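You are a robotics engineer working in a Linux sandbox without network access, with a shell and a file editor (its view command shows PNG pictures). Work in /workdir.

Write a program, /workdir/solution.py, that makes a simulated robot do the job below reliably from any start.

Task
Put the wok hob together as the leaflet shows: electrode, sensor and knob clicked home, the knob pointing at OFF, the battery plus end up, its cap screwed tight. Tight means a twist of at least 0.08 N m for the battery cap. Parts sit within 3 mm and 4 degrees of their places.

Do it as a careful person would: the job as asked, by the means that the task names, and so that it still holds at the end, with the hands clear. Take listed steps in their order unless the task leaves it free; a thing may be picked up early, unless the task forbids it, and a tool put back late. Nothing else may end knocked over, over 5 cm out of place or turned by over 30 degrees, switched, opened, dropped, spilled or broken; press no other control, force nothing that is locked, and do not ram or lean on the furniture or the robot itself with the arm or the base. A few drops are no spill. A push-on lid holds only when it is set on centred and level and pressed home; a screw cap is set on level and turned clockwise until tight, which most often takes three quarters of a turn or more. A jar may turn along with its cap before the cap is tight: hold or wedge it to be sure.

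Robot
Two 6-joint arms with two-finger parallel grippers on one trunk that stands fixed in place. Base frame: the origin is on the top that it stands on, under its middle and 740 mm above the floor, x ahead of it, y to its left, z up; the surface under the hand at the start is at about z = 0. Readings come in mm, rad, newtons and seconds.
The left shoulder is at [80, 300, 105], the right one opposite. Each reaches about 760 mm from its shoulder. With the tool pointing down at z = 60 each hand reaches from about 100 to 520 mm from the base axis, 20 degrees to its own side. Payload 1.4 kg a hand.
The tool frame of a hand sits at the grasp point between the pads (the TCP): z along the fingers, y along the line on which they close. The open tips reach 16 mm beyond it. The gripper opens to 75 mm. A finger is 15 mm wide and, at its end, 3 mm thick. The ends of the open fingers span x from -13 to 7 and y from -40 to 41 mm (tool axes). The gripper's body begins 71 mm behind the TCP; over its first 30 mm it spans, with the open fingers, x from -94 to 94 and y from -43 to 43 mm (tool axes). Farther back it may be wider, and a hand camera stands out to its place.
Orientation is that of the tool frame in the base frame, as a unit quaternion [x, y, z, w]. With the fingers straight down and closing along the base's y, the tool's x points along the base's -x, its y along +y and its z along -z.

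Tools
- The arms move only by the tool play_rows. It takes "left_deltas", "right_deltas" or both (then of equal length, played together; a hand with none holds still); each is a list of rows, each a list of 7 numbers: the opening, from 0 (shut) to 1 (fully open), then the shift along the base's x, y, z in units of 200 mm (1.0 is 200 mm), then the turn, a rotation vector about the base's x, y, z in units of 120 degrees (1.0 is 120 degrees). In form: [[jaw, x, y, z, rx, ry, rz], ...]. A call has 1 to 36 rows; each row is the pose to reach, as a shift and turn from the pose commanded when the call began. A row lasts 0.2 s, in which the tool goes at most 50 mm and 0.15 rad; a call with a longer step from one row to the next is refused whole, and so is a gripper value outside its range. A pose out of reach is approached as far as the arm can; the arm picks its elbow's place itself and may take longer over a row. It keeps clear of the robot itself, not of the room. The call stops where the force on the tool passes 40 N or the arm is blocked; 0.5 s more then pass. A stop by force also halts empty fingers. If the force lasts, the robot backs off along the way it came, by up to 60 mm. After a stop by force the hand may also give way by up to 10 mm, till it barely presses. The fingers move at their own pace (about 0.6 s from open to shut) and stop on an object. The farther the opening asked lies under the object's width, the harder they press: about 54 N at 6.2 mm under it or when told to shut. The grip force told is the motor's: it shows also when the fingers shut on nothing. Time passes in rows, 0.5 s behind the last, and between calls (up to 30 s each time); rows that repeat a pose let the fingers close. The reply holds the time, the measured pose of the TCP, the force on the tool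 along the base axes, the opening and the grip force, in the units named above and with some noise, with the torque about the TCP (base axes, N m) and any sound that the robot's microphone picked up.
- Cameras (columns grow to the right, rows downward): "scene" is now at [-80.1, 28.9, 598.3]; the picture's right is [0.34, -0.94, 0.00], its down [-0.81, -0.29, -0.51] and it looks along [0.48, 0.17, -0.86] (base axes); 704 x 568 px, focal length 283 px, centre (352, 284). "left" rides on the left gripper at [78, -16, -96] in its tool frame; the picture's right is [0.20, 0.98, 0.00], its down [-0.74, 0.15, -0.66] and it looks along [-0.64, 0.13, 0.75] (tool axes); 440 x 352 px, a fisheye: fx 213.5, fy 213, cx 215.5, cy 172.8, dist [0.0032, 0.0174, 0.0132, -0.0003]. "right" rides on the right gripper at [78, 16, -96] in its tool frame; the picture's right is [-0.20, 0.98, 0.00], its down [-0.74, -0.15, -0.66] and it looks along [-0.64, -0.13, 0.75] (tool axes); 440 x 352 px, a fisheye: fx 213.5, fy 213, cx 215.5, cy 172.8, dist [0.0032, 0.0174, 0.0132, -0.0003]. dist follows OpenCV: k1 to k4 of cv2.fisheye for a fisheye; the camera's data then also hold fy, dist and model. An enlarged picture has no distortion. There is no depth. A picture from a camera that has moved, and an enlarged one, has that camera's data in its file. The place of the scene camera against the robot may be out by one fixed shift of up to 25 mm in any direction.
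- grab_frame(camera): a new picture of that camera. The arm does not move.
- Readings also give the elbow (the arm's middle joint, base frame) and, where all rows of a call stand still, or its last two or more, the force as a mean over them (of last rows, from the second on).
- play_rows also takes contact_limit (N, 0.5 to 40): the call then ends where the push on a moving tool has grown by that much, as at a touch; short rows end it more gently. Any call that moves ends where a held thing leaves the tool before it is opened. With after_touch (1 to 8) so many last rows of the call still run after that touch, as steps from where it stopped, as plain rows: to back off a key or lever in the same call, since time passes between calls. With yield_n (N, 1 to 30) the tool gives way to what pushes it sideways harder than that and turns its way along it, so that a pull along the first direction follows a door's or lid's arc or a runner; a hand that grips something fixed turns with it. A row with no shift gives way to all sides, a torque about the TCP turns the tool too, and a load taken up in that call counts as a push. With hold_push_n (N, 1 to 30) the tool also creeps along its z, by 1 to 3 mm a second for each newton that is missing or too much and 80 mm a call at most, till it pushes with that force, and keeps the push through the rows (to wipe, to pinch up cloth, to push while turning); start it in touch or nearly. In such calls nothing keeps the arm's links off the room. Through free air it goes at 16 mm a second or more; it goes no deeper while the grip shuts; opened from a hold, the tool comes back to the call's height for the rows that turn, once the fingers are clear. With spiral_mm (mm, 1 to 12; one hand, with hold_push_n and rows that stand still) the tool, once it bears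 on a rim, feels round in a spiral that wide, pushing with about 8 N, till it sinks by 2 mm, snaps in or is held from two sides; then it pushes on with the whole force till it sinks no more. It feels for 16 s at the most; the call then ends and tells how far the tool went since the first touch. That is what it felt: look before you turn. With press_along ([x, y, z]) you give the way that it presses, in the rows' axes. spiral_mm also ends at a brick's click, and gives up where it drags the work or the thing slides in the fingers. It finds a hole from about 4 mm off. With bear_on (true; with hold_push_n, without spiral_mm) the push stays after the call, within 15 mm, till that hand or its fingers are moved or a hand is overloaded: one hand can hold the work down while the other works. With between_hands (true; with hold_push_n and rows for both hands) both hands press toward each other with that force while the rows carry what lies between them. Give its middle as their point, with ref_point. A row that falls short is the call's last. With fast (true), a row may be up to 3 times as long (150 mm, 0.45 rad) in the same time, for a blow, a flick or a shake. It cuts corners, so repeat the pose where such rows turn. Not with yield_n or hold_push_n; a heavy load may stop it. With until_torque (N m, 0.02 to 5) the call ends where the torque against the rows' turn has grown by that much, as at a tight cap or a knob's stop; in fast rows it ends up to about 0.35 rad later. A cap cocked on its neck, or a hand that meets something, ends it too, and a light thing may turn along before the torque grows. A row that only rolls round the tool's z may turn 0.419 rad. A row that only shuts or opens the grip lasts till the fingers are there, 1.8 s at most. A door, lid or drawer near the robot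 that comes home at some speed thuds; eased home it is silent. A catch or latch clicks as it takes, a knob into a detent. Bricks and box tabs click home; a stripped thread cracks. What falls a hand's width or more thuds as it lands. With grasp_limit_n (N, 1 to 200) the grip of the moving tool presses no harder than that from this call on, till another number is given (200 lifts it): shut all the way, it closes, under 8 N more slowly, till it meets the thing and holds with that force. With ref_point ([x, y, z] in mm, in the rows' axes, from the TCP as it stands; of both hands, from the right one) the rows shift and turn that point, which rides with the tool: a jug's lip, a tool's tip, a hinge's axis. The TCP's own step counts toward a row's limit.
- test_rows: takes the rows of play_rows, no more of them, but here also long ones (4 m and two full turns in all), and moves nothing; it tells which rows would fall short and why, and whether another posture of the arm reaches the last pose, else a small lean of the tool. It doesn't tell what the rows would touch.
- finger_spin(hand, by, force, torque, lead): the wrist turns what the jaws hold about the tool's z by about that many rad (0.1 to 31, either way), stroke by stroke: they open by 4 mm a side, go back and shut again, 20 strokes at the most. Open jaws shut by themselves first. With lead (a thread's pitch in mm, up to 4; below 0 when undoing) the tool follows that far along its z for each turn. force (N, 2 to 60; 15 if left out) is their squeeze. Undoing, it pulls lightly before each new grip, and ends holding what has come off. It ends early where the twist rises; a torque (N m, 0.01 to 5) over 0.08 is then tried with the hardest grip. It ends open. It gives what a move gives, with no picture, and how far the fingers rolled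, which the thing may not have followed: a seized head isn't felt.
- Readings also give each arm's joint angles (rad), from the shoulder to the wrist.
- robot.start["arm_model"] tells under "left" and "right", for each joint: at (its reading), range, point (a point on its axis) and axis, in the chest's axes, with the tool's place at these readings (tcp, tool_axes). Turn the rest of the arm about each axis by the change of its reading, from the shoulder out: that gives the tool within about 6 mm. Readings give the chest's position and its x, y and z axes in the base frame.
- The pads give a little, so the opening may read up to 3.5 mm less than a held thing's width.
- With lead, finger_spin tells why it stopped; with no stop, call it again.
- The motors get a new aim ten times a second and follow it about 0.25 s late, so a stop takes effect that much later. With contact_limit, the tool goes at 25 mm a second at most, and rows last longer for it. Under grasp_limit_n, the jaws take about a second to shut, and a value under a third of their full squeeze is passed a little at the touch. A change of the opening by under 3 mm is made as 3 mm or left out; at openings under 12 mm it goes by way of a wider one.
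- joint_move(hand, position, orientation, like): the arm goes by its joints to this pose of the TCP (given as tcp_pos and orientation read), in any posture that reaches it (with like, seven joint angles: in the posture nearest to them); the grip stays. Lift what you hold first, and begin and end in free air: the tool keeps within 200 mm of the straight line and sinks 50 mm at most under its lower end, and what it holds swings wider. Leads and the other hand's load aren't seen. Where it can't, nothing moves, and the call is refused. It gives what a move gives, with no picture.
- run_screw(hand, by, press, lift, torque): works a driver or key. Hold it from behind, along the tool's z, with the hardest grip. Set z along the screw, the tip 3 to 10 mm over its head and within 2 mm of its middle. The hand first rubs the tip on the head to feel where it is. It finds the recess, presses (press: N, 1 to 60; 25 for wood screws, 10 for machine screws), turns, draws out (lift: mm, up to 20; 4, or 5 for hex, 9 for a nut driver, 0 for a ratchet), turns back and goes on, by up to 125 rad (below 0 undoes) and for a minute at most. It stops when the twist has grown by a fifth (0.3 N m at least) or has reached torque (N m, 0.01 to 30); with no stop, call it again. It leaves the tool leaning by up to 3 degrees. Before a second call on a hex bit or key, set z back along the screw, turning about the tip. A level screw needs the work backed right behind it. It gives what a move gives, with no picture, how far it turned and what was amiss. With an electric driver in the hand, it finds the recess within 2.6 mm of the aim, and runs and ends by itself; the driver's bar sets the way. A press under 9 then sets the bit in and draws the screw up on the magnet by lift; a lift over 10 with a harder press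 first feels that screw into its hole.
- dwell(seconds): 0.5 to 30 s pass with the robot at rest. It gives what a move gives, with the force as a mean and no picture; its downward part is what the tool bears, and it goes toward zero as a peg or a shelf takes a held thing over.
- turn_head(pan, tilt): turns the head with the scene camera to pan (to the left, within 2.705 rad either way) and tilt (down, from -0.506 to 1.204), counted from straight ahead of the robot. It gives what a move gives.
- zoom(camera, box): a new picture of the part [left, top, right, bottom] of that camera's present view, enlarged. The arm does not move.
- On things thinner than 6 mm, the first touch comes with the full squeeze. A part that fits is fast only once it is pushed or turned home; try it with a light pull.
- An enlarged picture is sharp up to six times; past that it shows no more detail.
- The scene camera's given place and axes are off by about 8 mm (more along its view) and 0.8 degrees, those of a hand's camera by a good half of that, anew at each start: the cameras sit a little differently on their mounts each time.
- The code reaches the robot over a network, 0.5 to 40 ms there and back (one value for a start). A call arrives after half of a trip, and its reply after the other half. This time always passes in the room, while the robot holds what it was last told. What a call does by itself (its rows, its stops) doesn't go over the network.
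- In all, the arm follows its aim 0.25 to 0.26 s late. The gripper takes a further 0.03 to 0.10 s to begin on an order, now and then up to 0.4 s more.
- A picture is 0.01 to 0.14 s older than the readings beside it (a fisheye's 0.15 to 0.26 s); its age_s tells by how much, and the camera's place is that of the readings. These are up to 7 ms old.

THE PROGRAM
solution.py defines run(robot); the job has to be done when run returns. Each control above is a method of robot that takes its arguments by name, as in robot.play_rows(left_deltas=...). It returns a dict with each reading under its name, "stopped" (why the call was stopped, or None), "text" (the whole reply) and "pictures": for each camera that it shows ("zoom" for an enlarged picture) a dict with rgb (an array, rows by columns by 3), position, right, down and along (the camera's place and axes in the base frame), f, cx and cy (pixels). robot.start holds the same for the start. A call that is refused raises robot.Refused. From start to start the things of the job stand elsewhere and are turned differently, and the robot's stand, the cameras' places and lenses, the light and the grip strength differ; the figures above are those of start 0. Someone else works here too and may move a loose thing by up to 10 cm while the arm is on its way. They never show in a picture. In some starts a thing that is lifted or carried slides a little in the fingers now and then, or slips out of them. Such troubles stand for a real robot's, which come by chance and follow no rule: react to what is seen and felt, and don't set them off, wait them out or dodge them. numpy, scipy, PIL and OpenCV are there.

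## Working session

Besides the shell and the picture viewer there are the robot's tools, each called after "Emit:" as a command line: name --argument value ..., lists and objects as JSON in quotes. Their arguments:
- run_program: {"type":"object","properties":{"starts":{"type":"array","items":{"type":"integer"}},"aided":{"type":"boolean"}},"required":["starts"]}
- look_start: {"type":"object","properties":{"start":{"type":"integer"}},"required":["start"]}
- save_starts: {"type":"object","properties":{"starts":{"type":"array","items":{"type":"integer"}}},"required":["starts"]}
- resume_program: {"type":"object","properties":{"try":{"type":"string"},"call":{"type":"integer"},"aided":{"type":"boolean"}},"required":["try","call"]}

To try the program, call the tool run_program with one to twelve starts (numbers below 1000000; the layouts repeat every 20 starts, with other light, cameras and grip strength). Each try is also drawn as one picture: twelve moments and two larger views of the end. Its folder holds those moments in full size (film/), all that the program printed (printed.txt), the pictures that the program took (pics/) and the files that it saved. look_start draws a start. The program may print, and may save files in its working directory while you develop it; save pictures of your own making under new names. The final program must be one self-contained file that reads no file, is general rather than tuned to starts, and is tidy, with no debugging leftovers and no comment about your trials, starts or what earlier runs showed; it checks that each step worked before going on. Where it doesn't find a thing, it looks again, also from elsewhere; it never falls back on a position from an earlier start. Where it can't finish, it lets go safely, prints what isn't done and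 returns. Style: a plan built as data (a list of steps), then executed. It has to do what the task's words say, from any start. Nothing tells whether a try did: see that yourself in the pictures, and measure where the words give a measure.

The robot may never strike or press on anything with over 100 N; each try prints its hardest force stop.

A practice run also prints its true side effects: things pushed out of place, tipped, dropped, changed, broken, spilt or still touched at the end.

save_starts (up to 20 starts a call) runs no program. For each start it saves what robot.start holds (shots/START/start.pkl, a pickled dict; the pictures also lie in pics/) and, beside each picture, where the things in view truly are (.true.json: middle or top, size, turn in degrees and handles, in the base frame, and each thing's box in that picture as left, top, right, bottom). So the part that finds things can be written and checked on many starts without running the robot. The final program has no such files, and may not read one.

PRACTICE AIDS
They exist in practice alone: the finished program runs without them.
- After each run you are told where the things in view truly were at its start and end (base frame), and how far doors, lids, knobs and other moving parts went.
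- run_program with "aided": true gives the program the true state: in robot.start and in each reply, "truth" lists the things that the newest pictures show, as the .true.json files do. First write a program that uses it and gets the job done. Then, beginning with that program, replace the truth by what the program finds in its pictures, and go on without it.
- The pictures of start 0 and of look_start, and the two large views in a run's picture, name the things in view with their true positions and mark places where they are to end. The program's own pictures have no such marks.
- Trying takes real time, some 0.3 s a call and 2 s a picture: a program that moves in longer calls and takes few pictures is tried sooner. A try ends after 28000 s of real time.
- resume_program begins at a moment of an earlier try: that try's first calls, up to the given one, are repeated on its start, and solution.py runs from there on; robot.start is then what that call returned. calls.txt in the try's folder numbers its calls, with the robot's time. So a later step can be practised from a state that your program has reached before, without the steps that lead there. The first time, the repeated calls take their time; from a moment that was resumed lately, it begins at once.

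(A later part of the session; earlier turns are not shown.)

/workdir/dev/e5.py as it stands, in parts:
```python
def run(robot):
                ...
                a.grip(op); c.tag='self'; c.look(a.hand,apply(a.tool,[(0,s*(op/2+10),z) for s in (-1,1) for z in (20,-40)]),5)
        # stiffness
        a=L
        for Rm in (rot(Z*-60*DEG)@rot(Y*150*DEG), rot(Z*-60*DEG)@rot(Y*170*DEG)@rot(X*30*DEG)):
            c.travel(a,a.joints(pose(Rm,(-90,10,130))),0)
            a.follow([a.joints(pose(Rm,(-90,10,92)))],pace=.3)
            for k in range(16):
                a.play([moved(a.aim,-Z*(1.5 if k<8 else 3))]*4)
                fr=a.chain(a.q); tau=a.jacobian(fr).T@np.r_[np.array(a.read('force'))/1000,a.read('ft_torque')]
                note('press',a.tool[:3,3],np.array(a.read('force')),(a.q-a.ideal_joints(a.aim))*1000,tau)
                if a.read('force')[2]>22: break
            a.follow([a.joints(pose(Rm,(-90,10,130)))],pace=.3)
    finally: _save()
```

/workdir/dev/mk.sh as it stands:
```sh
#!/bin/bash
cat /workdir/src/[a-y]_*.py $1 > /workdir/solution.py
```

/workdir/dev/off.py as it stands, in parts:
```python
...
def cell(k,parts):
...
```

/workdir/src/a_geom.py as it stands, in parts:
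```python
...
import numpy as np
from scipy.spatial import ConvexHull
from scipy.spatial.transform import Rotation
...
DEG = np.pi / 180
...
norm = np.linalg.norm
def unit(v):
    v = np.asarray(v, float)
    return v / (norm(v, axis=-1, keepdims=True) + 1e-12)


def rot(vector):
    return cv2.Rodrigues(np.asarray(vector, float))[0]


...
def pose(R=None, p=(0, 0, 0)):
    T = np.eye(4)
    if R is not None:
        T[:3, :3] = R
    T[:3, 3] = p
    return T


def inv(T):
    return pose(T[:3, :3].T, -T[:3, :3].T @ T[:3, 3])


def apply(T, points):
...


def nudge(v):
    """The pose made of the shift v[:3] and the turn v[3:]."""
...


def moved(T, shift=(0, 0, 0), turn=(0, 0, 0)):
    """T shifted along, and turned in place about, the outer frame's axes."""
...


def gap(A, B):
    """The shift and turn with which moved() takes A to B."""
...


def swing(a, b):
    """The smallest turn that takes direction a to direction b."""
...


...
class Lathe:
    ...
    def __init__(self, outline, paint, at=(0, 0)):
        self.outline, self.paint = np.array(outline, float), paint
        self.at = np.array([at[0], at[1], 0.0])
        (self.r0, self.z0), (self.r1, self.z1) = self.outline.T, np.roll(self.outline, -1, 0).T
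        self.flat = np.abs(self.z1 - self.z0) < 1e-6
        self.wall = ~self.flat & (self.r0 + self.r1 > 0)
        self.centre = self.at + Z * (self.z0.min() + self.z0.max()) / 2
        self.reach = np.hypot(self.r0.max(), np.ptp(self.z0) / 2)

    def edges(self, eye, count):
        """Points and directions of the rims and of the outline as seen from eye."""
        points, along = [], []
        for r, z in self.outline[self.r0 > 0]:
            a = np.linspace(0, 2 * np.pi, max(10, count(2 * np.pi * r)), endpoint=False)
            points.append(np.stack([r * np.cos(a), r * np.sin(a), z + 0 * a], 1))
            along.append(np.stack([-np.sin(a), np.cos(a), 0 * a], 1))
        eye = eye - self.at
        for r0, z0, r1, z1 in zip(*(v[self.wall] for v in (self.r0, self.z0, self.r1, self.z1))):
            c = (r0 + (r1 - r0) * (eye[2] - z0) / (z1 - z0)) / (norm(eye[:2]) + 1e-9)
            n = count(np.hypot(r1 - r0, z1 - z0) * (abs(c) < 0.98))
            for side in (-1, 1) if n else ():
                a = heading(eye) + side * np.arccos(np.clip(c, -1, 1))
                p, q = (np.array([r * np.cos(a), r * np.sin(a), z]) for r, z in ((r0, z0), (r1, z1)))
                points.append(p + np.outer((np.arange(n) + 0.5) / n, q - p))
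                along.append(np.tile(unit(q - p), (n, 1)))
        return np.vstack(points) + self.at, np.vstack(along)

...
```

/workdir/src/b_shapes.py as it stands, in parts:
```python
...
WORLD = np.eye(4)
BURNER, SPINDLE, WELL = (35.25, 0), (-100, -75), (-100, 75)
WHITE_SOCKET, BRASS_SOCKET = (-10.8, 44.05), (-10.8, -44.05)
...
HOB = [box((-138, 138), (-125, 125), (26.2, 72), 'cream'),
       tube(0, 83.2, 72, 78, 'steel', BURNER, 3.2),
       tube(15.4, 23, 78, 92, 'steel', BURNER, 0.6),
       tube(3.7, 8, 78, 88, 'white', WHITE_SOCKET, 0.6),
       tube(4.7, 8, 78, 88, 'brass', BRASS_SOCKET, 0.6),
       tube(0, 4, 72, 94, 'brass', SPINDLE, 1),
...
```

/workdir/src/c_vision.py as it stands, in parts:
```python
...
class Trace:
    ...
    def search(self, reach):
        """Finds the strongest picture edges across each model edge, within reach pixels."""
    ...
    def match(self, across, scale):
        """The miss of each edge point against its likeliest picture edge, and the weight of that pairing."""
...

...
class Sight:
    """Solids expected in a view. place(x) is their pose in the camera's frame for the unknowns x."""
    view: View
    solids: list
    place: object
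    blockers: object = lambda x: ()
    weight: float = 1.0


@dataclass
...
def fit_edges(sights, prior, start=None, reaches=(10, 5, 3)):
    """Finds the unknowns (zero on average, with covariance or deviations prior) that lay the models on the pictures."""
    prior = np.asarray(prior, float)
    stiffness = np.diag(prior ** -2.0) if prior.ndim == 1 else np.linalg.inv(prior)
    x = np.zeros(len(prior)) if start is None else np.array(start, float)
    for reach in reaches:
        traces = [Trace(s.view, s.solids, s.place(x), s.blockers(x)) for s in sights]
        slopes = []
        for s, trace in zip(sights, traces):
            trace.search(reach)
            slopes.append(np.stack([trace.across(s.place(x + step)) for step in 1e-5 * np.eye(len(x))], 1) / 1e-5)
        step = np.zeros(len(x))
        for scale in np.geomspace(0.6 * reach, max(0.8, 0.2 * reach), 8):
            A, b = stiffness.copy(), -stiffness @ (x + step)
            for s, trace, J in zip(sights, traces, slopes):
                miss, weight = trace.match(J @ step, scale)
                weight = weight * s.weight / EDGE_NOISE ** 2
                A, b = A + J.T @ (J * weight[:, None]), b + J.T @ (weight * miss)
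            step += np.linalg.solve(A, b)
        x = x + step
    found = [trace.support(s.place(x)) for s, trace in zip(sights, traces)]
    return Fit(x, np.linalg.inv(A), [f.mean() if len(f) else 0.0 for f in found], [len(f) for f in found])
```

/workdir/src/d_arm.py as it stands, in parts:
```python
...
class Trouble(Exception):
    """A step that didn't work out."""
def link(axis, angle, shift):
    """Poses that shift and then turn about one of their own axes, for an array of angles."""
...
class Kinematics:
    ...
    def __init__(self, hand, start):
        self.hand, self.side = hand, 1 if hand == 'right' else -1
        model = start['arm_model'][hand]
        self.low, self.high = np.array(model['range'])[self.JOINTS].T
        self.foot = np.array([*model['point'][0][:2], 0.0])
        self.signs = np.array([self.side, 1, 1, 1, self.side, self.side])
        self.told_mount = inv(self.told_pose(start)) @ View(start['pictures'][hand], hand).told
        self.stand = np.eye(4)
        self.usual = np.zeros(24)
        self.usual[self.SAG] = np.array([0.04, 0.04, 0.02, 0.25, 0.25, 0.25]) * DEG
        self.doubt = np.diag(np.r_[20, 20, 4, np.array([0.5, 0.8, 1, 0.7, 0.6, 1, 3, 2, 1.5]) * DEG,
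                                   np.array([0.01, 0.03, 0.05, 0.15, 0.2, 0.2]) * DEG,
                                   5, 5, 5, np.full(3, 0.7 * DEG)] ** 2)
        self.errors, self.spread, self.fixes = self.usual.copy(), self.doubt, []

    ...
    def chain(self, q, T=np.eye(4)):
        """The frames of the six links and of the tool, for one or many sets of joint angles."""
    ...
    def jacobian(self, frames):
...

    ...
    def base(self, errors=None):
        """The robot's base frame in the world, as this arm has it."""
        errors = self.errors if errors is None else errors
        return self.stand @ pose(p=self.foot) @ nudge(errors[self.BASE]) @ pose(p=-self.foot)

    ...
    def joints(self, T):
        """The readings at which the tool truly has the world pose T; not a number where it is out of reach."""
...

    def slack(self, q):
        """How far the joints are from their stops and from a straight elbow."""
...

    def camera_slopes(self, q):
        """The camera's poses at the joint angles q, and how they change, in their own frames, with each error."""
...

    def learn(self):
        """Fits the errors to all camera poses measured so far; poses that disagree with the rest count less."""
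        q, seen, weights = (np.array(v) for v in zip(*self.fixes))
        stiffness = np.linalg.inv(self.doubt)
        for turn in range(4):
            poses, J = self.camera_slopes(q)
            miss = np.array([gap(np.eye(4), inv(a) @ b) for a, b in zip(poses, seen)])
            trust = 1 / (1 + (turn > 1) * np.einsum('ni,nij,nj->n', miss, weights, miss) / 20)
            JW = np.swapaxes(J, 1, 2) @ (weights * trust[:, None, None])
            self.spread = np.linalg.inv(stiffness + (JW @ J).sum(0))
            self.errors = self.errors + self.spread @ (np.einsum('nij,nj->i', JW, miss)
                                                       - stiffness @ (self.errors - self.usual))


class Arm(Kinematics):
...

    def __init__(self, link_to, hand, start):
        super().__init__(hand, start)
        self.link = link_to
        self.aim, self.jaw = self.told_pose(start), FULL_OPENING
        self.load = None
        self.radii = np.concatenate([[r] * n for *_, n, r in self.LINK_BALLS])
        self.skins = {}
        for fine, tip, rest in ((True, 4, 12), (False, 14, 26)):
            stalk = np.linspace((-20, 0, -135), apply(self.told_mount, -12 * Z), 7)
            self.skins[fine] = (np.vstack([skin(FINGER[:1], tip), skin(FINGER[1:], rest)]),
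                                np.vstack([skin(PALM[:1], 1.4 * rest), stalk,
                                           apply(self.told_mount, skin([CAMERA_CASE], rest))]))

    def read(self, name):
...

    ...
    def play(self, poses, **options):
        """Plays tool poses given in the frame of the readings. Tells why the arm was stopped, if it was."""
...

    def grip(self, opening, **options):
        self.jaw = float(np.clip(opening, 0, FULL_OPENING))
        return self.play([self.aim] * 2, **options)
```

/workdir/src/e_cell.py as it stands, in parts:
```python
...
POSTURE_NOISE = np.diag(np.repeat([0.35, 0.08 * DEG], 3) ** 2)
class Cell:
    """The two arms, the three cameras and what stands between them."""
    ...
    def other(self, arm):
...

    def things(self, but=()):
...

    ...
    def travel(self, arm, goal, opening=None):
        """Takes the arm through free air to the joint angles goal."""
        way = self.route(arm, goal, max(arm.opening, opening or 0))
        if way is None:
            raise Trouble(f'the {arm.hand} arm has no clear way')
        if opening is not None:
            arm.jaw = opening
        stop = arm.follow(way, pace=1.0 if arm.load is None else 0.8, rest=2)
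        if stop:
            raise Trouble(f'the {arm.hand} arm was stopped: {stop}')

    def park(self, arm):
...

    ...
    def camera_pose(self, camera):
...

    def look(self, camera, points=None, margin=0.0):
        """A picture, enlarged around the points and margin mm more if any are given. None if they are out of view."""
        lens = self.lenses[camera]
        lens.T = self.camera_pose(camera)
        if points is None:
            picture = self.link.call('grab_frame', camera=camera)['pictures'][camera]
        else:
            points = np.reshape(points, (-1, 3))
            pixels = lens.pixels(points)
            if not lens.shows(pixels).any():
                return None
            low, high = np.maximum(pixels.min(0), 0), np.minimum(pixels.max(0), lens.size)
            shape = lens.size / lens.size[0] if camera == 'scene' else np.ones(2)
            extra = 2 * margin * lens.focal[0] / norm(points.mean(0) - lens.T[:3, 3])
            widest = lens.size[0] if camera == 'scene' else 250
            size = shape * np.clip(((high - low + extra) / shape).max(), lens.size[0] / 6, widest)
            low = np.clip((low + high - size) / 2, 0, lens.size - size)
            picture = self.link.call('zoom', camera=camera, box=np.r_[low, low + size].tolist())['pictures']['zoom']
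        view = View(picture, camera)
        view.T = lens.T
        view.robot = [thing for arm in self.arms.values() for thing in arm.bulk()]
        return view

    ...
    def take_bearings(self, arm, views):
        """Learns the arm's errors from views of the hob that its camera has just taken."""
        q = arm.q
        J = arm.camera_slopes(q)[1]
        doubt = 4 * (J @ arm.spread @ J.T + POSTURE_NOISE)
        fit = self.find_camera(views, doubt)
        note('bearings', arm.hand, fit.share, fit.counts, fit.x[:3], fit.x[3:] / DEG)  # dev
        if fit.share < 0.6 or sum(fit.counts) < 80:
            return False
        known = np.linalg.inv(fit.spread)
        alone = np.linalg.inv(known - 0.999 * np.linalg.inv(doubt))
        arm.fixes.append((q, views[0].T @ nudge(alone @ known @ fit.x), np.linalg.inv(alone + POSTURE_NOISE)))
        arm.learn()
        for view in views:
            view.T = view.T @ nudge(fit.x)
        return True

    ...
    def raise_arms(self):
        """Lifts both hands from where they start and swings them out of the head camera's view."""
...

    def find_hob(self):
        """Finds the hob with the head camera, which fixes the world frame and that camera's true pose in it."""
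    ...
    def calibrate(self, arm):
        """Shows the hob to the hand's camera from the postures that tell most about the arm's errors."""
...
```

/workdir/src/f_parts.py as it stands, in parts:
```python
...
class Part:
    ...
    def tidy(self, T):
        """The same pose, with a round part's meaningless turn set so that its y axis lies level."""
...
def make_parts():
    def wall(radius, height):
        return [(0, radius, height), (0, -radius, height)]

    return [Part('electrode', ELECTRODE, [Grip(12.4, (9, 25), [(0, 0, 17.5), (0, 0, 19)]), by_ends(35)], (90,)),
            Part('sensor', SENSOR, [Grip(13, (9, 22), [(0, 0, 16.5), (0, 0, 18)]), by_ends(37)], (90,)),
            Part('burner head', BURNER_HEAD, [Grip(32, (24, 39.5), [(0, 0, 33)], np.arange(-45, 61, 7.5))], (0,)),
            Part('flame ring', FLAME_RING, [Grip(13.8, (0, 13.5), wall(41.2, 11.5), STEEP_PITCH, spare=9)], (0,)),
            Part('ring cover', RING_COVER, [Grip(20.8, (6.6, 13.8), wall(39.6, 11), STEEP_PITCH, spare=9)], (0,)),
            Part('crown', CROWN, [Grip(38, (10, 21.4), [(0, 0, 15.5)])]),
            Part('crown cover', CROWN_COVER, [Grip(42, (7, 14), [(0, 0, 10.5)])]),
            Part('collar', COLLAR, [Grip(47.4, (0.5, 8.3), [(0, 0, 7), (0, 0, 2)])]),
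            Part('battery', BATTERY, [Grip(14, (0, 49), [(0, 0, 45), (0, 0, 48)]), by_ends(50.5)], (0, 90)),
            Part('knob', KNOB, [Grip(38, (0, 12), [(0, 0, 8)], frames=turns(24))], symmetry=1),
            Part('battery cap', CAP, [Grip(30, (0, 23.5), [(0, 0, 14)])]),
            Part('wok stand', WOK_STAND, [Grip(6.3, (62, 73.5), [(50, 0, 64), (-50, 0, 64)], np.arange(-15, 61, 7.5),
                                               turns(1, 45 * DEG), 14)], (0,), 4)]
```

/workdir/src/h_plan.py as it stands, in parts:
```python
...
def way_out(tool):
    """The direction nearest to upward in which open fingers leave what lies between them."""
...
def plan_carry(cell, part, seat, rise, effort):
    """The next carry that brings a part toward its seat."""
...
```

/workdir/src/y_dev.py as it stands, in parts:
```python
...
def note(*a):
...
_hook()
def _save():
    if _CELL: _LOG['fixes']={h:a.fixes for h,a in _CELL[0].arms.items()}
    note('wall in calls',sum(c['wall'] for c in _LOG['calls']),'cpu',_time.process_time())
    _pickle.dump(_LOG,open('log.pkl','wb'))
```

```bash
cd /workdir/dev; python3 - <<'E'
import re
def sub(f,a,b,n=1):
    s=open('/workdir/src/'+f).read(); assert a in s,(f,a); open('/workdir/src/'+f,'w').write(s.replace(a,b,n))
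sub('a_geom.py','''        self.centre = self.at + Z''','''        run = unit(np.roll(self.outline, -1, 0) - self.outline)
        self.rims = self.outline[(self.r0 > 0) & ((run * np.roll(run, 1, 0)).sum(1) < 0.85)]
        self.centre = self.at + Z''')
sub('a_geom.py','for r, z in self.outline[self.r0 > 0]:','for r, z in self.rims:')
sub('a_geom.py','from scipy.spatial import','from scipy.linalg import block_diag\nfrom scipy.spatial import')
sub('c_vision.py','''    weight: float = 1.0
''','''    weight: float = 1.0
    scale: float = 1.0      # pixels for each unit of the reach of a search
''')
sub('c_vision.py','trace.search(reach)','trace.search(max(3, reach * s.scale))')
sub('c_vision.py','''        for scale in np.geomspace(0.6 * reach, max(0.8, 0.2 * reach), 8):''','''        for narrow in np.geomspace(0.6, 0.2, 8):''')
sub('c_vision.py','trace.match(J @ step, scale)','trace.match(J @ step, max(0.8, narrow * max(3, reach * s.scale)))')
sub('d_arm.py','''        return self.stand @ pose(p=self.foot)''','''        return self.trim @ self.stand @ pose(p=self.foot)''')
sub('d_arm.py','''        self.stand = np.eye(4)
''','''        self.stand = self.trim = np.eye(4)
''')
sub('d_arm.py','''        stiffness = np.linalg.inv(self.doubt)
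''','''        stiffness, self.trim = np.linalg.inv(self.doubt), np.eye(4)
''')
sub('d_arm.py','''        self.load = None
''','''        self.load, self.bias = None, np.zeros(6)
''')
sub('d_arm.py','''    def grip(self''','''    def steer(self, tool, force=(0, 0, 0), rest=0, stride=10.0, **options):
        """Goes straight to a nearby world pose of the tool, leaning on what it meets there with the given force."""
        q = self.joints(tool)
        if self.slack(q) < 0:
            raise Trouble(f'the {self.hand} arm is at the end of its reach')
        q = q + self.bias + self.jacobian(self.frames(q))[:3].T @ force / self.STIFFNESS
        way = gap(self.aim, self.chain(np.clip(q, self.low + 0.005, self.high - 0.005))[6])
        count = int(max(norm(way[:3]), 200 * norm(way[3:])) / stride) + 1
        poses = [moved(self.aim, *np.split(way * i / count, 2)) for i in range(1, count + 1)]
        return self.play(poses + poses[-1:] * rest, **options)

    def correct(self, miss, point):
        """Takes a miss (shift of the point, turn) into the bias with which the arm is steered."""
        frames = self.frames(self.q)
        shift = miss[:3] + np.cross(miss[3:], frames[6][:3, 3] - point)
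        self.bias = self.bias + np.linalg.solve(self.jacobian(frames), np.r_[shift, miss[3:]])

    def settle(self, goal, held=np.eye(4), within=(0.5, 1.0), tries=7):
        """Brings the frame held, which rides on the tool, to goal, within so many mm sideways and upward."""
        for _ in range(tries):
            self.steer(goal @ inv(held))
            miss = gap(self.tool @ held, goal)
            if norm(miss[:2]) < within[0] and abs(miss[2]) < within[1] and norm(miss[3:]) < DEG:
                break
            self.correct(0.6 * miss, goal[:3, 3])
        note('settle', _ + 1, miss[:3], miss[3:] / DEG)  # dev

    def grip(self''')
sub('d_arm.py','''    def __init__(self, link_to''','''    STIFFNESS = np.array([80, 80, 80, 10, 10, 10]) * 1000.0     # N mm a radian

    def __init__(self, link_to''')
sub('e_cell.py','''        if opening is not None:
            arm.jaw = opening
''','''        if opening is not None:
            arm.jaw = opening
        arm.trim, arm.bias = np.eye(4), np.zeros(6)
''')
E
cat > sub.py <<'E'
def sub(f,a,b,n=1):
    f='/workdir/src/'+f if '/' not in f else f
    s=open(f).read(); assert a in s,(f,a); open(f,'w').write(s.replace(a,b,n))
def between(f,a,b,new):
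    f='/workdir/src/'+f if '/' not in f else f
    s=open(f).read(); i=s.index(a); j=s.index(b,i+1) if b else len(s); open(f,'w').write(s[:i]+new+s[j:])
E
cat > ../src/g_look.py <<'E'
# ---------------------------------------------------------------- measuring parts

@dataclass
class Finding:
    """Where a part is, how sure that is, and the cameras' poses that go with it."""
    T: np.ndarray
    share: float
    count: int
    spread: np.ndarray
    cameras: dict


def measure(cell, part, views, T, doubt, reach):
    """Fits a part, about T give or take doubt (mm, degrees), together with the cameras, to the views."""
    names = sorted({view.camera for view in views})
    prior = block_diag(np.diag((np.array(doubt) * np.repeat([1, DEG], 3)) ** 2), *map(cell.camera_doubt, names))
    about = pose(p=apply(T, part.middle))
    others = cell.things([part])

    def at(x):
        return about @ nudge(x) @ inv(about) @ T

    def eye(view, x):
        return view.T @ nudge(x[6 + 6 * names.index(view.camera):])

    def sight(view, solids, where, weight):
        def blockers(x):
            C = inv(eye(view, x))
            return [(s, C @ P) for s, P in others + [(part.solids, at(x))] if s is not solids] + [
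                (s, inv(view.T) @ P) for s, P in view.robot]

        return Sight(view, solids, lambda x: inv(eye(view, x)) @ where(x), blockers, weight,
                     view.focal[0] / norm(about[:3, 3] - view.T[:3, 3]))

    fixed = [(HOB, WORLD)] + [(p.solids, p.T) for p in cell.parts.values() if p.seated and p is not part]
    sights = [sight(view, part.solids, at, 1.0) for view in views]
    sights += [sight(view, solids, lambda x, P=P: P, 0.5) for view in views for solids, P in fixed]
    fit = fit_edges(sights, prior, reaches=np.geomspace(reach, 0.3, 3 + int(np.log2(reach))))
    counts = fit.counts[:len(views)]
    found = Finding(at(fit.x), np.dot(fit.shares[:len(views)], counts) / max(sum(counts), 1), sum(counts),
                    fit.spread[:6, :6], {view.camera: eye(view, fit.x) for view in views})
    note('measure', part.name, [v.id for v in views], np.array(fit.shares[:len(views)]), counts, 'x', fit.x[:3], fit.x[3:6] / DEG, 'sd', np.sqrt(np.diag(fit.spread)[:3]), 'cam', fit.x[6:9], 'hob', np.array(fit.shares[len(views)::len(fixed)]))  # dev
    for v in views: _LOG['views'][v.id].update(fitT=found.cameras[v.camera], fit=(part.name, found.T))  # dev
    return found


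E
python3 - <<'E'
from sub import *
sub('e_cell.py','''    def look(self''','''    def camera_doubt(self, camera):
        if camera == 'scene':
            return POSTURE_NOISE / 4
        arm = self.arms[camera]
        J = arm.camera_slopes(arm.q)[1]
        return 4 * (J @ arm.spread @ J.T + POSTURE_NOISE)

    def look(self''')
sub('e_cell.py','''        q = arm.q
        J = arm.camera_slopes(q)[1]
        doubt = 4 * (J @ arm.spread @ J.T + POSTURE_NOISE)
''','''        q, doubt = arm.q, self.camera_doubt(arm.hand)
''')
sub('y_dev.py',"def _save():",'''_NAMES={'spark electrode':'electrode','flame sensor':'sensor','burner head':'burner head','flame ring':'flame ring','ring cover':'ring cover','inner flame crown':'crown','inner flame cover':'crown cover','knob collar':'collar','hob battery':'battery','hob knob':'knob','battery cap':'battery cap','wok stand':'wok stand'}
def _true(name):
    tr=_CELL[0].link.truth if _CELL else {}
    k=[k for k,v in _NAMES.items() if v==name][0]
    if k not in tr: return None
    W=np.array([372,[t for t in _LOG['start']['truth'] if t['name']=='flame ring'][0]['centre'][1]+338,0.])
    return np.array(tr[k]['centre'])-W,tr[k]['yaw'],tr[k]['tilt'],tr[k]['foot_top_z']
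def _save():''')
E
cat > e7.py <<'E'
SEATS={'electrode':((*WHITE_SOCKET,79),9,.5),'sensor':((*BRASS_SOCKET,79),9,.5),'burner head':((*BURNER,78),14,0),'flame ring':((*BURNER,97),5,0),'ring cover':((*BURNER,104.4),7,0),'crown':((*BURNER,108),10,0),'crown cover':((*BURNER,123),7,0),'collar':((*SPINDLE,72),22,0),'battery':((*WELL,44),39,0),'knob':((*SPINDLE,81),13,.5),'battery cap':((*WELL,72),11,0),'wok stand':((*BURNER,72),6,0)}
RISE={'flame ring':40,'ring cover':35,'wok stand':85,'battery cap':40}
def from_truth(c,p):
    t=_true(p.name)
    if t is None: return
    v=c.look('scene',t[0],p.reach+10); t=_true(p.name); best=None
    for yaw in (0,90,180,270) if t[2]>3 or p.name=='knob' else (0,):
        if p.name=='knob' and t[2]<3 and yaw!=90: continue
        T=pose(rot(Z*(t[1]+yaw)*DEG)@rot(Y*t[2]*DEG),t[0])@pose(p=-p.middle)
        f=measure(c,p,[v],T,[1,1,.5]+([30]*3 if t[2]>3 else [.3,.3,5]),3)
        if best is None or f.share>best.share: best=f
    p.T=p.tidy(best.T)
def trim(c,a,f): a.trim=f.cameras[a.hand]@inv(c.camera_pose(a.hand))@a.trim
def pick(c,p,k):
    a=k.arm; c.park(c.other(a)); tool=k.source@k.hold
    c.travel(a,a.joints(moved(tool,LIFT*way_out(tool))),k.grip.width+k.grip.spare)
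    c.tag='pre'; f=measure(c,p,[c.look(a.hand,p.centre,p.reach+8)],k.source,[2,2,1,1,1,3],4); trim(c,a,f); p.T=f.T; note('true',_true(p.name),p.centre)
    if f.share<.5: return False
    tool=p.T@k.hold
    a.settle(moved(tool,12*way_out(tool)),within=(1,2)); a.settle(tool,within=(.6,.8))
    a.grip(0); p.in_hand=inv(a.tool)@p.T; p.in_hand[1,3]=inv(k.hold)[1,3]; note('grip',a.opening,a.read('grasp_force'),a.read('force')); a.load=p
    a.steer(moved(tool,LIFT*Z),rest=3); note('lifted',a.opening,a.read('force'),gap(a.tool,moved(tool,LIFT*Z))*[1,1,1,57,57,57])
    inhand(c,a,p); return True
def inhand(c,a,p,more=()):
    p.T=a.tool@p.in_hand; c.tag='held'; pts=np.vstack([apply(p.T,p.hull),*more])
    f=measure(c,p,[v for v in (c.look(a.hand,pts,8),c.look('scene',pts,15)) if v],p.T,[2,2,2,4,4,4],3); trim(c,a,f)
    p.T=f.T; p.in_hand=inv(a.tool)@p.T; note('true',_true(p.name),p.centre,np.arccos(p.T[2,2])/DEG)
def aligned(p,a,target):
    if not p.round: return target
    now=a.tool@p.in_hand
    return pose(rot(swing(now[:3,2],target[:3,2]))@now[:3,:3],target[:3,3])
def put(c,p,k,depth,rise):
    a=k.arm; target=k.target
    c.travel(a,a.joints(moved(target,Z*rise)@k.hold))
    target=aligned(p,a,target); a.settle(moved(target,Z*max(depth+5,rise-15)),p.in_hand,(1,2))
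    inhand(c,a,p,[apply(target,p.hull)]); target=aligned(p,a,target)
    a.settle(moved(target,Z*(depth+3)),p.in_hand,(.35,1.5))
    h=depth+3
    while h>-8:
        h-=1.5 if h>depth-4 else 2.5; goal=moved(target,Z*h); a.steer(goal@inv(p.in_hand),rest=1); miss=gap(a.tool@p.in_hand,goal)
        note('  h',h,h-miss[2],miss[:2],miss[3:]/DEG,a.read('force'))
        if miss[2]<-6: break
        a.correct(.5*miss*[1,1,0,.5,.5,.5],goal[:3,3])
    h=h-miss[2]
    if k.final and SEATS[p.name][2]:
        for F in (4,8,12,16,20,24,28):
            a.steer(moved(target,Z*(h-2))@inv(p.in_hand),-F*Z,rest=3); miss=gap(target,a.tool@p.in_hand)
            note('  F',F,miss[:3],miss[3:]/DEG,a.read('force'),a.read('ft_torque'))
            h=miss[2]
            if 'click' in c.link.reading['text'] or (F>=8 and h>depth-2): break
        a.steer(moved(target,Z*h)@inv(p.in_hand),rest=1)
    inhand(c,a,p)
    tool=a.tool; a.steer(tool); a.grip(k.grip.width+k.grip.spare); a.load=None; a.bias*=0
    a.steer(moved(tool,Z*LIFT)); c.tag='put'
    f=measure(c,p,[v for v in (c.look(a.hand,p.centre,p.reach+8),c.look('scene',p.centre,p.reach+15)) if v],p.T,[2,2,2,4,4,4],3)
    p.T=p.tidy(f.T); p.seated=k.final; note('PUT',p.name,gap(target,f.T)*[1,1,1,57,57,57],'true',_true(p.name))
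def run(robot):
    c=Cell(robot)
    try:
        c.raise_arms(); c.find_hob()
        c.parts={p.name:p for p in make_parts()}
        for p in c.parts.values(): from_truth(c,p)
        for a in c.arms.values():
            c.calibrate(a); c.park(a)
        for n,(s,d,e) in SEATS.items():
            p=c.parts[n]; rise=RISE.get(n,d+20)
            for _ in range(3):
              try:
                k=plan_carry(c,p,pose(p=s),rise,e)
                if not pick(c,p,k): c.park(k.arm); from_truth(c,p); continue
                put(c,p,k,d if k.final else 0,rise if k.final else LIFT)
                if k.final: break
              except Trouble as x:
                note('TROUBLE',x)
                if any(a.load for a in c.arms.values()): return
                break
    finally: _save()
E
./mk.sh e7.py
```

```text
(no output)
```

Emit:
run_program --starts '[7,3]' --aided true

```text
start 7: the program ran to its end; ended at 511 s after 482 calls; force stops 0; side effects: none; picture: runs/009_start7/film.png
truly, at the start (base frame, mm): burner head middle [464.0, -175.0, 32.0], turned -90.0 degrees; flame ring middle [464.0, -308.0, 19.0], turned -90.0 degrees; ring cover middle [336.0, -308.0, 19.0], turned -90.0 degrees; inner flame crown middle [374.0, -181.0, 23.0], turned -157.0 degrees; inner flame cover middle [184.0, -324.0, 8.0], turned -162.0 degrees; wok stand middle [420.0, 285.0, 49.0], turned -90.0 degrees; knob collar middle [275.0, 296.0, 17.0], turned 156.0 degrees; hob battery middle [247.0, -335.0, 37.0], turned -90.0 degrees; spark electrode middle [192.0, -204.0, 6.0], turned -171.0 degrees; flame sensor middle [247.0, -280.0, 36.0], turned -90.0 degrees; hob knob middle [156.0, 208.0, 13.0], turned -19.0 degrees; battery cap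 middle [232.0, 372.0, 25.0], turned -169.0 degrees; orange t-shirt middle [368.0, -478.0, 36.0], its own corners (two of the hem, then the upper outer ends) [[372.0, -557.0, 5.0], [364.0, -485.0, 5.0], [466.0, -429.0, 5.0], [291.0, -533.0, 5.0]], the middle of its top edge [391.0, -394.0, 9.0], 21% lying open; washing basket middle [377.0, -481.0, 40.0], turned 0.0 degrees; gas rail leaflet middle [641.0, 265.0, 133.0], turned -90.0 degrees; wok hob leaflet middle [646.0, -214.0, 133.0], turned -89.0 degrees
truly, at the end (base frame, mm): burner head middle [407.0, 30.0, 100.0], turned -59.0 degrees; flame ring middle [407.0, 31.0, 105.0], turned -39.0 degrees; ring cover middle [406.0, 31.0, 113.0], turned -38.0 degrees; inner flame crown middle [407.0, 30.0, 121.0], turned -109.0 degrees; inner flame cover middle [184.0, -324.0, 8.0], turned -162.0 degrees; wok stand middle [406.0, 29.0, 109.0], turned -90.0 degrees; knob collar middle [272.0, -45.0, 77.0], turned 72.0 degrees; hob battery middle [272.0, 105.0, 67.0], turned 29.0 degrees; spark electrode middle [361.0, 74.0, 98.0], turned 69.0 degrees; flame sensor middle [361.0, -14.0, 98.0], turned -22.0 degrees; hob knob middle [156.0, 208.0, 13.0], turned -19.0 degrees; battery cap middle [277.0, 102.0, 90.0], turned 94.0 degrees; wok hob case middle [372.0, 30.0, 53.0], turned -90.0 degrees; wok hob work board middle [372.0, 30.0, 13.0], turned -90.0 degrees; orange t-shirt middle [368.0, -478.0, 36.0], its own corners (two of the hem, then the upper outer ends) [[372.0, -557.0, 5.0], [364.0, -485.0, 5.0], [466.0, -429.0, 5.0], [291.0, -533.0, 5.0]], the middle of its top edge [391.0, -394.0, 9.0], 21% lying open; washing basket middle [377.0, -481.0, 40.0], turned 0.0 degrees

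start 3: the program ran to its end; ended at 707 s after 644 calls; force stops 0; side effects: none; picture: runs/009_start3/film.png
truly, at the start (base frame, mm): burner head middle [464.0, -75.0, 32.0], turned -90.0 degrees; flame ring middle [464.0, -208.0, 19.0], turned -90.0 degrees; ring cover middle [336.0, -208.0, 19.0], turned -90.0 degrees; inner flame crown middle [338.0, -104.0, 23.0], turned 32.0 degrees; inner flame cover middle [255.0, -58.0, 20.0], turned 57.0 degrees; wok stand middle [422.0, 364.0, 49.0], turned -2.0 degrees; knob collar middle [265.0, 419.0, 17.0], turned 47.0 degrees; hob battery middle [207.0, -232.0, 25.0], turned -142.0 degrees; spark electrode middle [198.0, -96.0, 6.0], turned -170.0 degrees; flame sensor middle [153.0, -180.0, 7.0], turned 142.0 degrees; hob knob middle [285.0, 304.0, 25.0], turned 175.0 degrees; battery cap middle [250.0, 501.0, 25.0], turned -126.0 degrees; orange t-shirt middle [368.0, -378.0, 36.0], its own corners (two of the hem, then the upper outer ends) [[372.0, -457.0, 5.0], [364.0, -385.0, 5.0], [466.0, -329.0, 5.0], [291.0, -433.0, 5.0]], the middle of its top edge [391.0, -294.0, 9.0], 21% lying open; washing basket middle [377.0, -381.0, 40.0], turned 0.0 degrees; wok hob case middle [372.0, 130.0, 53.0], turned -90.0 degrees; wok hob work board middle [372.0, 130.0, 13.0], turned -90.0 degrees
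truly, at the end (base frame, mm): burner head middle [407.0, 130.0, 100.0], turned -70.0 degrees; flame ring middle [407.0, 131.0, 105.0], turned 71.0 degrees; ring cover middle [408.0, 131.0, 113.0], turned -49.0 degrees; inner flame crown middle [407.0, 130.0, 121.0], turned 90.0 degrees; inner flame cover middle [406.0, 130.0, 133.0], turned 58.0 degrees; wok stand middle [409.0, 128.0, 109.0], turned -90.0 degrees; knob collar middle [272.0, 54.0, 77.0], turned -34.0 degrees; spark electrode middle [361.0, 174.0, 97.0], turned -142.0 degrees; flame sensor middle [361.0, 86.0, 98.0], turned -32.0 degrees; hob knob middle [285.0, 304.0, 25.0], turned 174.0 degrees; battery cap middle [269.0, 204.0, 92.0], turned 160.0 degrees; wok hob case middle [372.0, 130.0, 53.0], turned -90.0 degrees; wok hob work board middle [372.0, 130.0, 13.0], turned -90.0 degrees; orange t-shirt middle [368.0, -378.0, 36.0], its own corners (two of the hem, then the upper outer ends) [[372.0, -457.0, 5.0], [364.0, -385.0, 5.0], [466.0, -329.0, 5.0], [291.0, -433.0, 5.0]], the middle of its top edge [391.0, -294.0, 9.0], 21% lying open; washing basket middle [377.0, -381.0, 40.0], turned 0.0 degrees; gas rail leaflet middle [641.0, 365.0, 133.0], turned -90.0 degrees
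```

```bash
cd /workdir/runs/009_start7; grep -n "cost\|PUT\|TROUBLE\| > \|wall" notes.txt | cut -c1-260; awk '/electrode cost/{f=1} /burner head cost/{f=0} f' notes.txt | cut -c1-230 | tail -75
```

```text
34:[72s c63 v43] electrode cost 5.30 [('L', -45, 12.4, 1.2, '')]
63:[144s c103 v52] PUT electrode [ 3.54  0.54  7.89  1.09 -5.92  0.17] true (array([-11.,  44.,  98.]), 69.0, 0, [80.0, 115.0])
64:[144s c103 v52] sensor cost 1.46 [('R', 15, 13, 1.0, '')]
87:[192s c136 v57]    > play_rows None ['heard: snap']
94:[214s c146 v61] PUT sensor [-1.32 -1.03 -0.23 -2.45  3.17 -0.07] true (array([-11., -44.,  98.]), -22.0, 0, [79.0, 116.0])
95:[214s c146 v61] burner head cost 1.32 [('R', 23, 32, 0.8, '')]
122:[269s c192 v70] PUT burner head [ 0.85 -0.51  1.98 -0.34 -1.54  0.16] true (array([ 36.,   0., 100.]), -59.0, 0, [80.0, 120.0])
123:[270s c192 v70] flame ring cost 3.85 [('R', 23, 13.8, 3.2, '')]
147:[311s c228 v79] PUT flame ring [ 0.11  0.82  1.19  0.71 -0.43 -0.02] true (array([ 35.,   1., 105.]), -39.0, 0, [98.0, 112.0])
148:[311s c228 v79] ring cover cost 1.68 [('R', 23, 20.8, 1.2, '')]
173:[356s c267 v88] PUT ring cover [-0.5   0.68  1.01 -0.14  0.13  0.16] true (array([ 34.,   1., 113.]), -38.0, 0, [106.0, 120.0])
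174:[356s c267 v88] crown cost 1.56 [('R', 30, 38, 0.8, '')]
200:[411s c307 v97] PUT crown [ 0.16  0.2   1.92 -0.05  0.1  -0.12] true (array([ 35.,   0., 121.]), -109.0, 0, [110.0, 132.0])
201:[413s c307 v97] TROUBLE no hold brings the crown cover to its seat
202:[413s c307 v97] collar cost 2.74 [('L', 7, 47.4, 1.8, '')]
233:[477s c353 v106] PUT collar [-0.53  0.09  0.77 -0.51 -0.32  0.08] true (array([-100.,  -75.,   77.]), 72.0, 0, [72.0, 81.0])
234:[477s c353 v106] battery cost 1.58 [('R', 30, 14, 0.9, '')]
267:[555s c402 v115] PUT battery [-1.32 -0.11  9.82 -0.87  1.98 -0.18] true (array([-100.,   76.,   67.]), 29.0, 0, [42.0, 93.0])
268:[556s c402 v115] knob cost 2.73 [('R', 30, 38, 1.3, '')]
272:[566s c406 v117] knob cost 2.72 [('R', 30, 38, 1.3, '')]
276:[578s c410 v119] knob cost 2.72 [('R', 30, 38, 1.3, '')]
280:[590s c414 v121] battery cap cost 1.03 [('L', 15, 30, 0.6, '')]
302:[644s c446 v130] PUT battery cap [ 0.86 -1.55  7.92 -0.72  3.68 -0.04] true (array([-95.,  72.,  90.]), 94.0, 26, [69.0, 110.0])
303:[644s c446 v130] wok stand cost 1.50 [('L', 30, 6.3, 0.7, '')]
327:[701s c482 v139] PUT wok stand [-0.66 -1.46 -0.16 -0.06 -0.07 -0.1 ] true (array([ 34.,  -1., 109.]), -90.0, 0, [72.0, 146.0])
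328:[701s c482 v139] wall in calls 674.53 cpu 28.76
[72s c63 v43] electrode cost 5.30 [('L', -45, 12.4, 1.2, '')]
[77s c65 v44] measure electrode [43] [0.73] [149] x [-0.55  0.04  0.34] [ 0.23  0.04 -0.63] sd [1.18 1.54 0.86] cam [ 0.27 -0.63 -0.21] hob [0.]
[77s c65 v44] true (array([-180., -234.,    6.]), -171.0, 90, [-1.0, 13.0]) [-180.55 -234.21    6.36]
[77s c66 v44] settle 1 [-0.65 -0.54 -1.98] [ 0.2  -0.   -0.63]
[78s c68 v44] settle 2 [-0.29 -0.4   0.1 ] [-0.05 -0.03 -0.41]
[79s c69 v44] grip 11.20 57.10 [0.1, 0.2, 0.7]
[82s c70 v44] lifted 11.20 [0.5, 0.3, -1.5] [-0.17 -1.88  7.42 -0.49 -0.1  -0.24]
[83s c72 v46] measure electrode [44, 45] [0.79 0.  ] [103, 0] x [-0.19  0.1   0.1 ] [ 0.06  0.01 -0.19] sd [1.17 1.56 1.3 ] cam [ 0.04 -0.01  0.14] hob [0.  0.5]
[83s c72 v46] true (array([-181., -232.,   28.]), -168.0, 89, [21.0, 35.0]) [-180.48 -232.07   28.51] 89.50
[95s c76 v46] settle 2 [ 0.19 -0.45 -0.46] [-0.08  0.12  0.17]
[96s c78 v48] measure electrode [46, 47] [0.96 0.84] [103, 67] x [-1.6  -1.06 -0.18] [-0.16  0.21 -0.  ] sd [0.15 0.08 0.21] cam [ 1.24 -0.8   0.23] hob [0.67 0.86]
[96s c78 v48] true (array([-13.,  43., 111.]), 66.0, 0, [93.0, 128.0]) [-12.63  43.41 110.78] 0.12
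[99s c82 v48] settle 4 [ 0.19 -0.05 -0.02] [-0.06 -0.2  -0.07]
[101s c83 v48]   h 10.50 11.24 [-1.59  0.52] [0.08 0.35 0.03] [1.4, -0.5, 1.7]
[102s c84 v48]   h 9.00 10.05 [-1.71 -0.38] [ 0.12  0.42 -0.05] [0.5, -0.7, 0.4]
[103s c85 v48]   h 7.50 9.19 [-1.12  0.01] [ 0.22  0.39 -0.01] [1.3, 0.2, 0.6]
[105s c86 v48]   h 6.00 9.22 [-1.18  0.27] [ 0.37  0.6  -0.01] [1.9, -0.1, 1.5]
[107s c87 v48]   h 4.50 9.06 [-0.92  0.48] [0.44 0.57 0.  ] [0.5, 0.4, 1.2]
[109s c88 v48]   h 2.00 8.90 [-0.9   0.61] [ 0.83  0.51 -0.12] [2.0, 0.3, 2.3]
[113s c89 v48]   F 4 [0.69 0.13 7.88] [-0.52 -0.53  0.05] [0.2, -0.8, 4.2] [-0.1, 0.0, -0.01]
[116s c90 v48]   F 8 [0.24 0.11 6.91] [-0.21 -0.39 -0.13] [-1.3, -0.1, 6.4] [-0.13, -0.06, -0.03]
[119s c91 v48]   F 12 [0.65 0.6  5.93] [-0.14 -0.39 -0.07] [0.5, -0.4, 12.1] [-0.07, 0.08, 0.04]
[122s c92 v48]   F 16 [0.87 1.08 4.83] [-0.02 -0.56 -0.13] [1.3, 0.7, 16.4] [-0.12, 0.05, 0.04]
[126s c93 v48]   F 20 [0.85 1.21 4.05] [ 0.14 -0.56 -0.18] [-0.5, 0.4, 20.3] [-0.14, -0.02, -0.01]
[129s c94 v48]   F 24 [-0.92  1.41  2.02] [ 0.35 -0.2  -0.25] [-0.6, 0.5, 24.3] [-0.13, 0.03, -0.07]
[132s c95 v48]   F 28 [-1.64  1.31 -1.73] [ 0.55  0.   -0.28] [-0.4, 1.2, 27.3] [-0.26, -0.02, -0.03]
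[140s c98 v50] measure electrode [48, 49] [0.92 0.81] [103, 64] x [0.79 0.58 0.1 ] [0.2  0.02 0.  ] sd [0.14 0.08 0.2 ] cam [-0.79  0.41  0.02] hob [0.88 0.88]
[140s c98 v50] true (array([-10.,  44., 105.]), 66.0, 2, [88.0, 123.0]) [ -9.71  44.4  105.32] 1.65
[144s c103 v52] measure electrode [50, 51] [0.58 0.38] [150, 64] x [ 0.63 -0.15 -1.03] [ 2.57 -5.2   0.16] sd [0.12 0.11 0.36] cam [-0.15 -0.58  0.97] hob [0.6  0.87]
[144s c103 v52] PUT electrode [ 3.54  0.54  7.89  1.09 -5.92  0.17] true (array([-11.,  44.,  98.]), 69.0, 0, [80.0, 115.0])
[144s c103 v52] sensor cost 1.46 [('R', 15, 13, 1.0, '')]
[149s c106 v53] measure sensor [52] [0.78] [170] x [-0.48 -0.24 -0.11] [-0.11  0.3  -0.  ] sd [1.09 1.25 0.74] cam [0.21 0.11 0.01] hob [0.]
[149s c106 v53] true (array([-125., -310.,   36.]), -90.0, 0, [17.0, 54.0]) [-125.58 -310.29   35.85]
[150s c107 v53] settle 1 [ 0.07 -0.44 -0.97] [-0.04 -0.01  0.01]
[151s c109 v53] settle 2 [-0.22  0.08 -0.26] [-0.04 -0.05  0.11]
[153s c110 v53] grip 11.60 57.60 [1.1, -0.5, 1.2]
[155s c111 v53] lifted 11.60 [-0.1, 1.7, -1.4] [ 0.96  0.16  3.26  0.07 -0.24  0.06]
[157s c113 v55] measure sensor [53, 54] [0.8  0.71] [168, 51] x [-0.18  0.52  0.3 ] [ 0.14 -0.32  0.  ] sd [0.63 0.62 0.79] cam [ 0.52 -0.21  0.01] hob [0. 0.]
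[157s c113 v55] true (array([-126., -310.,   62.]), -90.0, 0, [44.0, 81.0]) [-126.27 -310.15   63.01] 0.17
[162s c116 v55] settle 2 [-0.04  0.36 -1.29] [-0.02  0.1  -0.01]
[163s c118 v57] measure sensor [55, 56] [0.83 0.68] [147, 25] x [ 0.34 -0.13 -0.21] [-0.1  0.2 -0. ] sd [0.22 0.16 0.26] cam [-0.4  -0.15 -0.15] hob [0.68 0.83]
[163s c118 v57] true (array([-11., -44., 113.]), -22.0, 0, [94.0, 131.0]) [-10.45 -44.55 112.57] 0.12
[169s c125 v57] settle 7 [-0.13 -0.22  0.82] [0.04 0.   0.2 ]
[169s c126 v57]   h 10.50 10.93 [-0.11 -0.34] [ 0.04 -0.    0.19] [0.9, 1.4, 0.4]
[170s c127 v57]   h 9.00 9.32 [0.32 0.02] [ 0.12 -0.1   0.19] [1.4, 0.7, 0.3]
[172s c128 v57]   h 7.50 8.17 [ 0.68 -0.38] [-0.09  0.08 -0.19] [-2.8, -4.4, -2.4]
[173s c129 v57]   h 6.00 8.30 [0.05 0.26] [-0.13  0.24 -0.06] [-0.1, 0.2, 0.1]
[175s c130 v57]   h 4.50 8.24 [0.09 0.16] [-0.13  0.24 -0.11] [0.1, -1.1, 0.9]
[177s c131 v57]   h 2.00 8.24 [0.09 0.16] [-0.13  0.24 -0.11] [1.9, 1.5, 3.0]
[179s c132 v57]   F 4 [-0.23 -0.82  1.34] [-0.61  0.48  0.07] [-0.8, 0.2, 0.3] [0.0, 0.01, 0.02]
[182s c133 v57]   F 8 [-0.33 -0.57 -0.02] [-0.39  0.26  0.1 ] [0.7, 1.1, 8.6] [-0.11, 0.01, 0.01]
[185s c134 v57]   F 12 [-0.38 -0.92 -1.04] [-0.21  0.07  0.08] [-1.1, 0.2, 10.9] [-0.11, -0.05, -0.01]
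[189s c135 v57]   F 16 [-0.85 -0.36 -2.11] [-0.17  0.05  0.07] [-1.1, -2.5, 14.0] [-0.11, -0.01, -0.06]
[192s c136 v57]    > play_rows None ['heard: snap']
[192s c136 v57]   F 20 [-0.72 -1.01 -3.66] [-0.07 -0.01  0.01] [0.0, 0.4, 19.5] [-0.2, 0.1, -0.02]
[196s c137 v57]   F 24 [-2.03 -1.88 -5.96] [-0.41  0.35  0.03] [-0.4, 0.9, 22.9] [-0.2, 0.08, -0.03]
[200s c138 v57]   F 28 [-2.32 -1.92 -9.03] [-0.49  0.56  0.04] [1.3, -0.3, 26.5] [-0.2, 0.03, -0.02]
[209s c141 v59] measure sensor [57, 58] [0.75 0.72] [132, 18] x [-0.55  0.26 -0.2 ] [-3.46  4.26  0.  ] sd [0.24 0.19 0.28] cam [ 0.47  0.23 -0.01] hob [0.64 0.81]
[209s c141 v59] true (array([-11., -44.,  98.]), -22.0, 0, [79.0, 116.0]) [-11.07 -44.28  97.16] 4.58
[214s c146 v61] measure sensor [59, 60] [0.72 0.81] [171, 64] x [-0.02 -0.01  0.07] [ 0.43 -0.38 -0.01] sd [0.16 0.11 0.22] cam [ 0.93 -0.25  0.6 ] hob [0.71 0.83]
[214s c146 v61] PUT sensor [-1.32 -1.03 -0.23 -2.45  3.17 -0.07] true (array([-11., -44.,  98.]), -22.0, 0, [79.0, 116.0])
```

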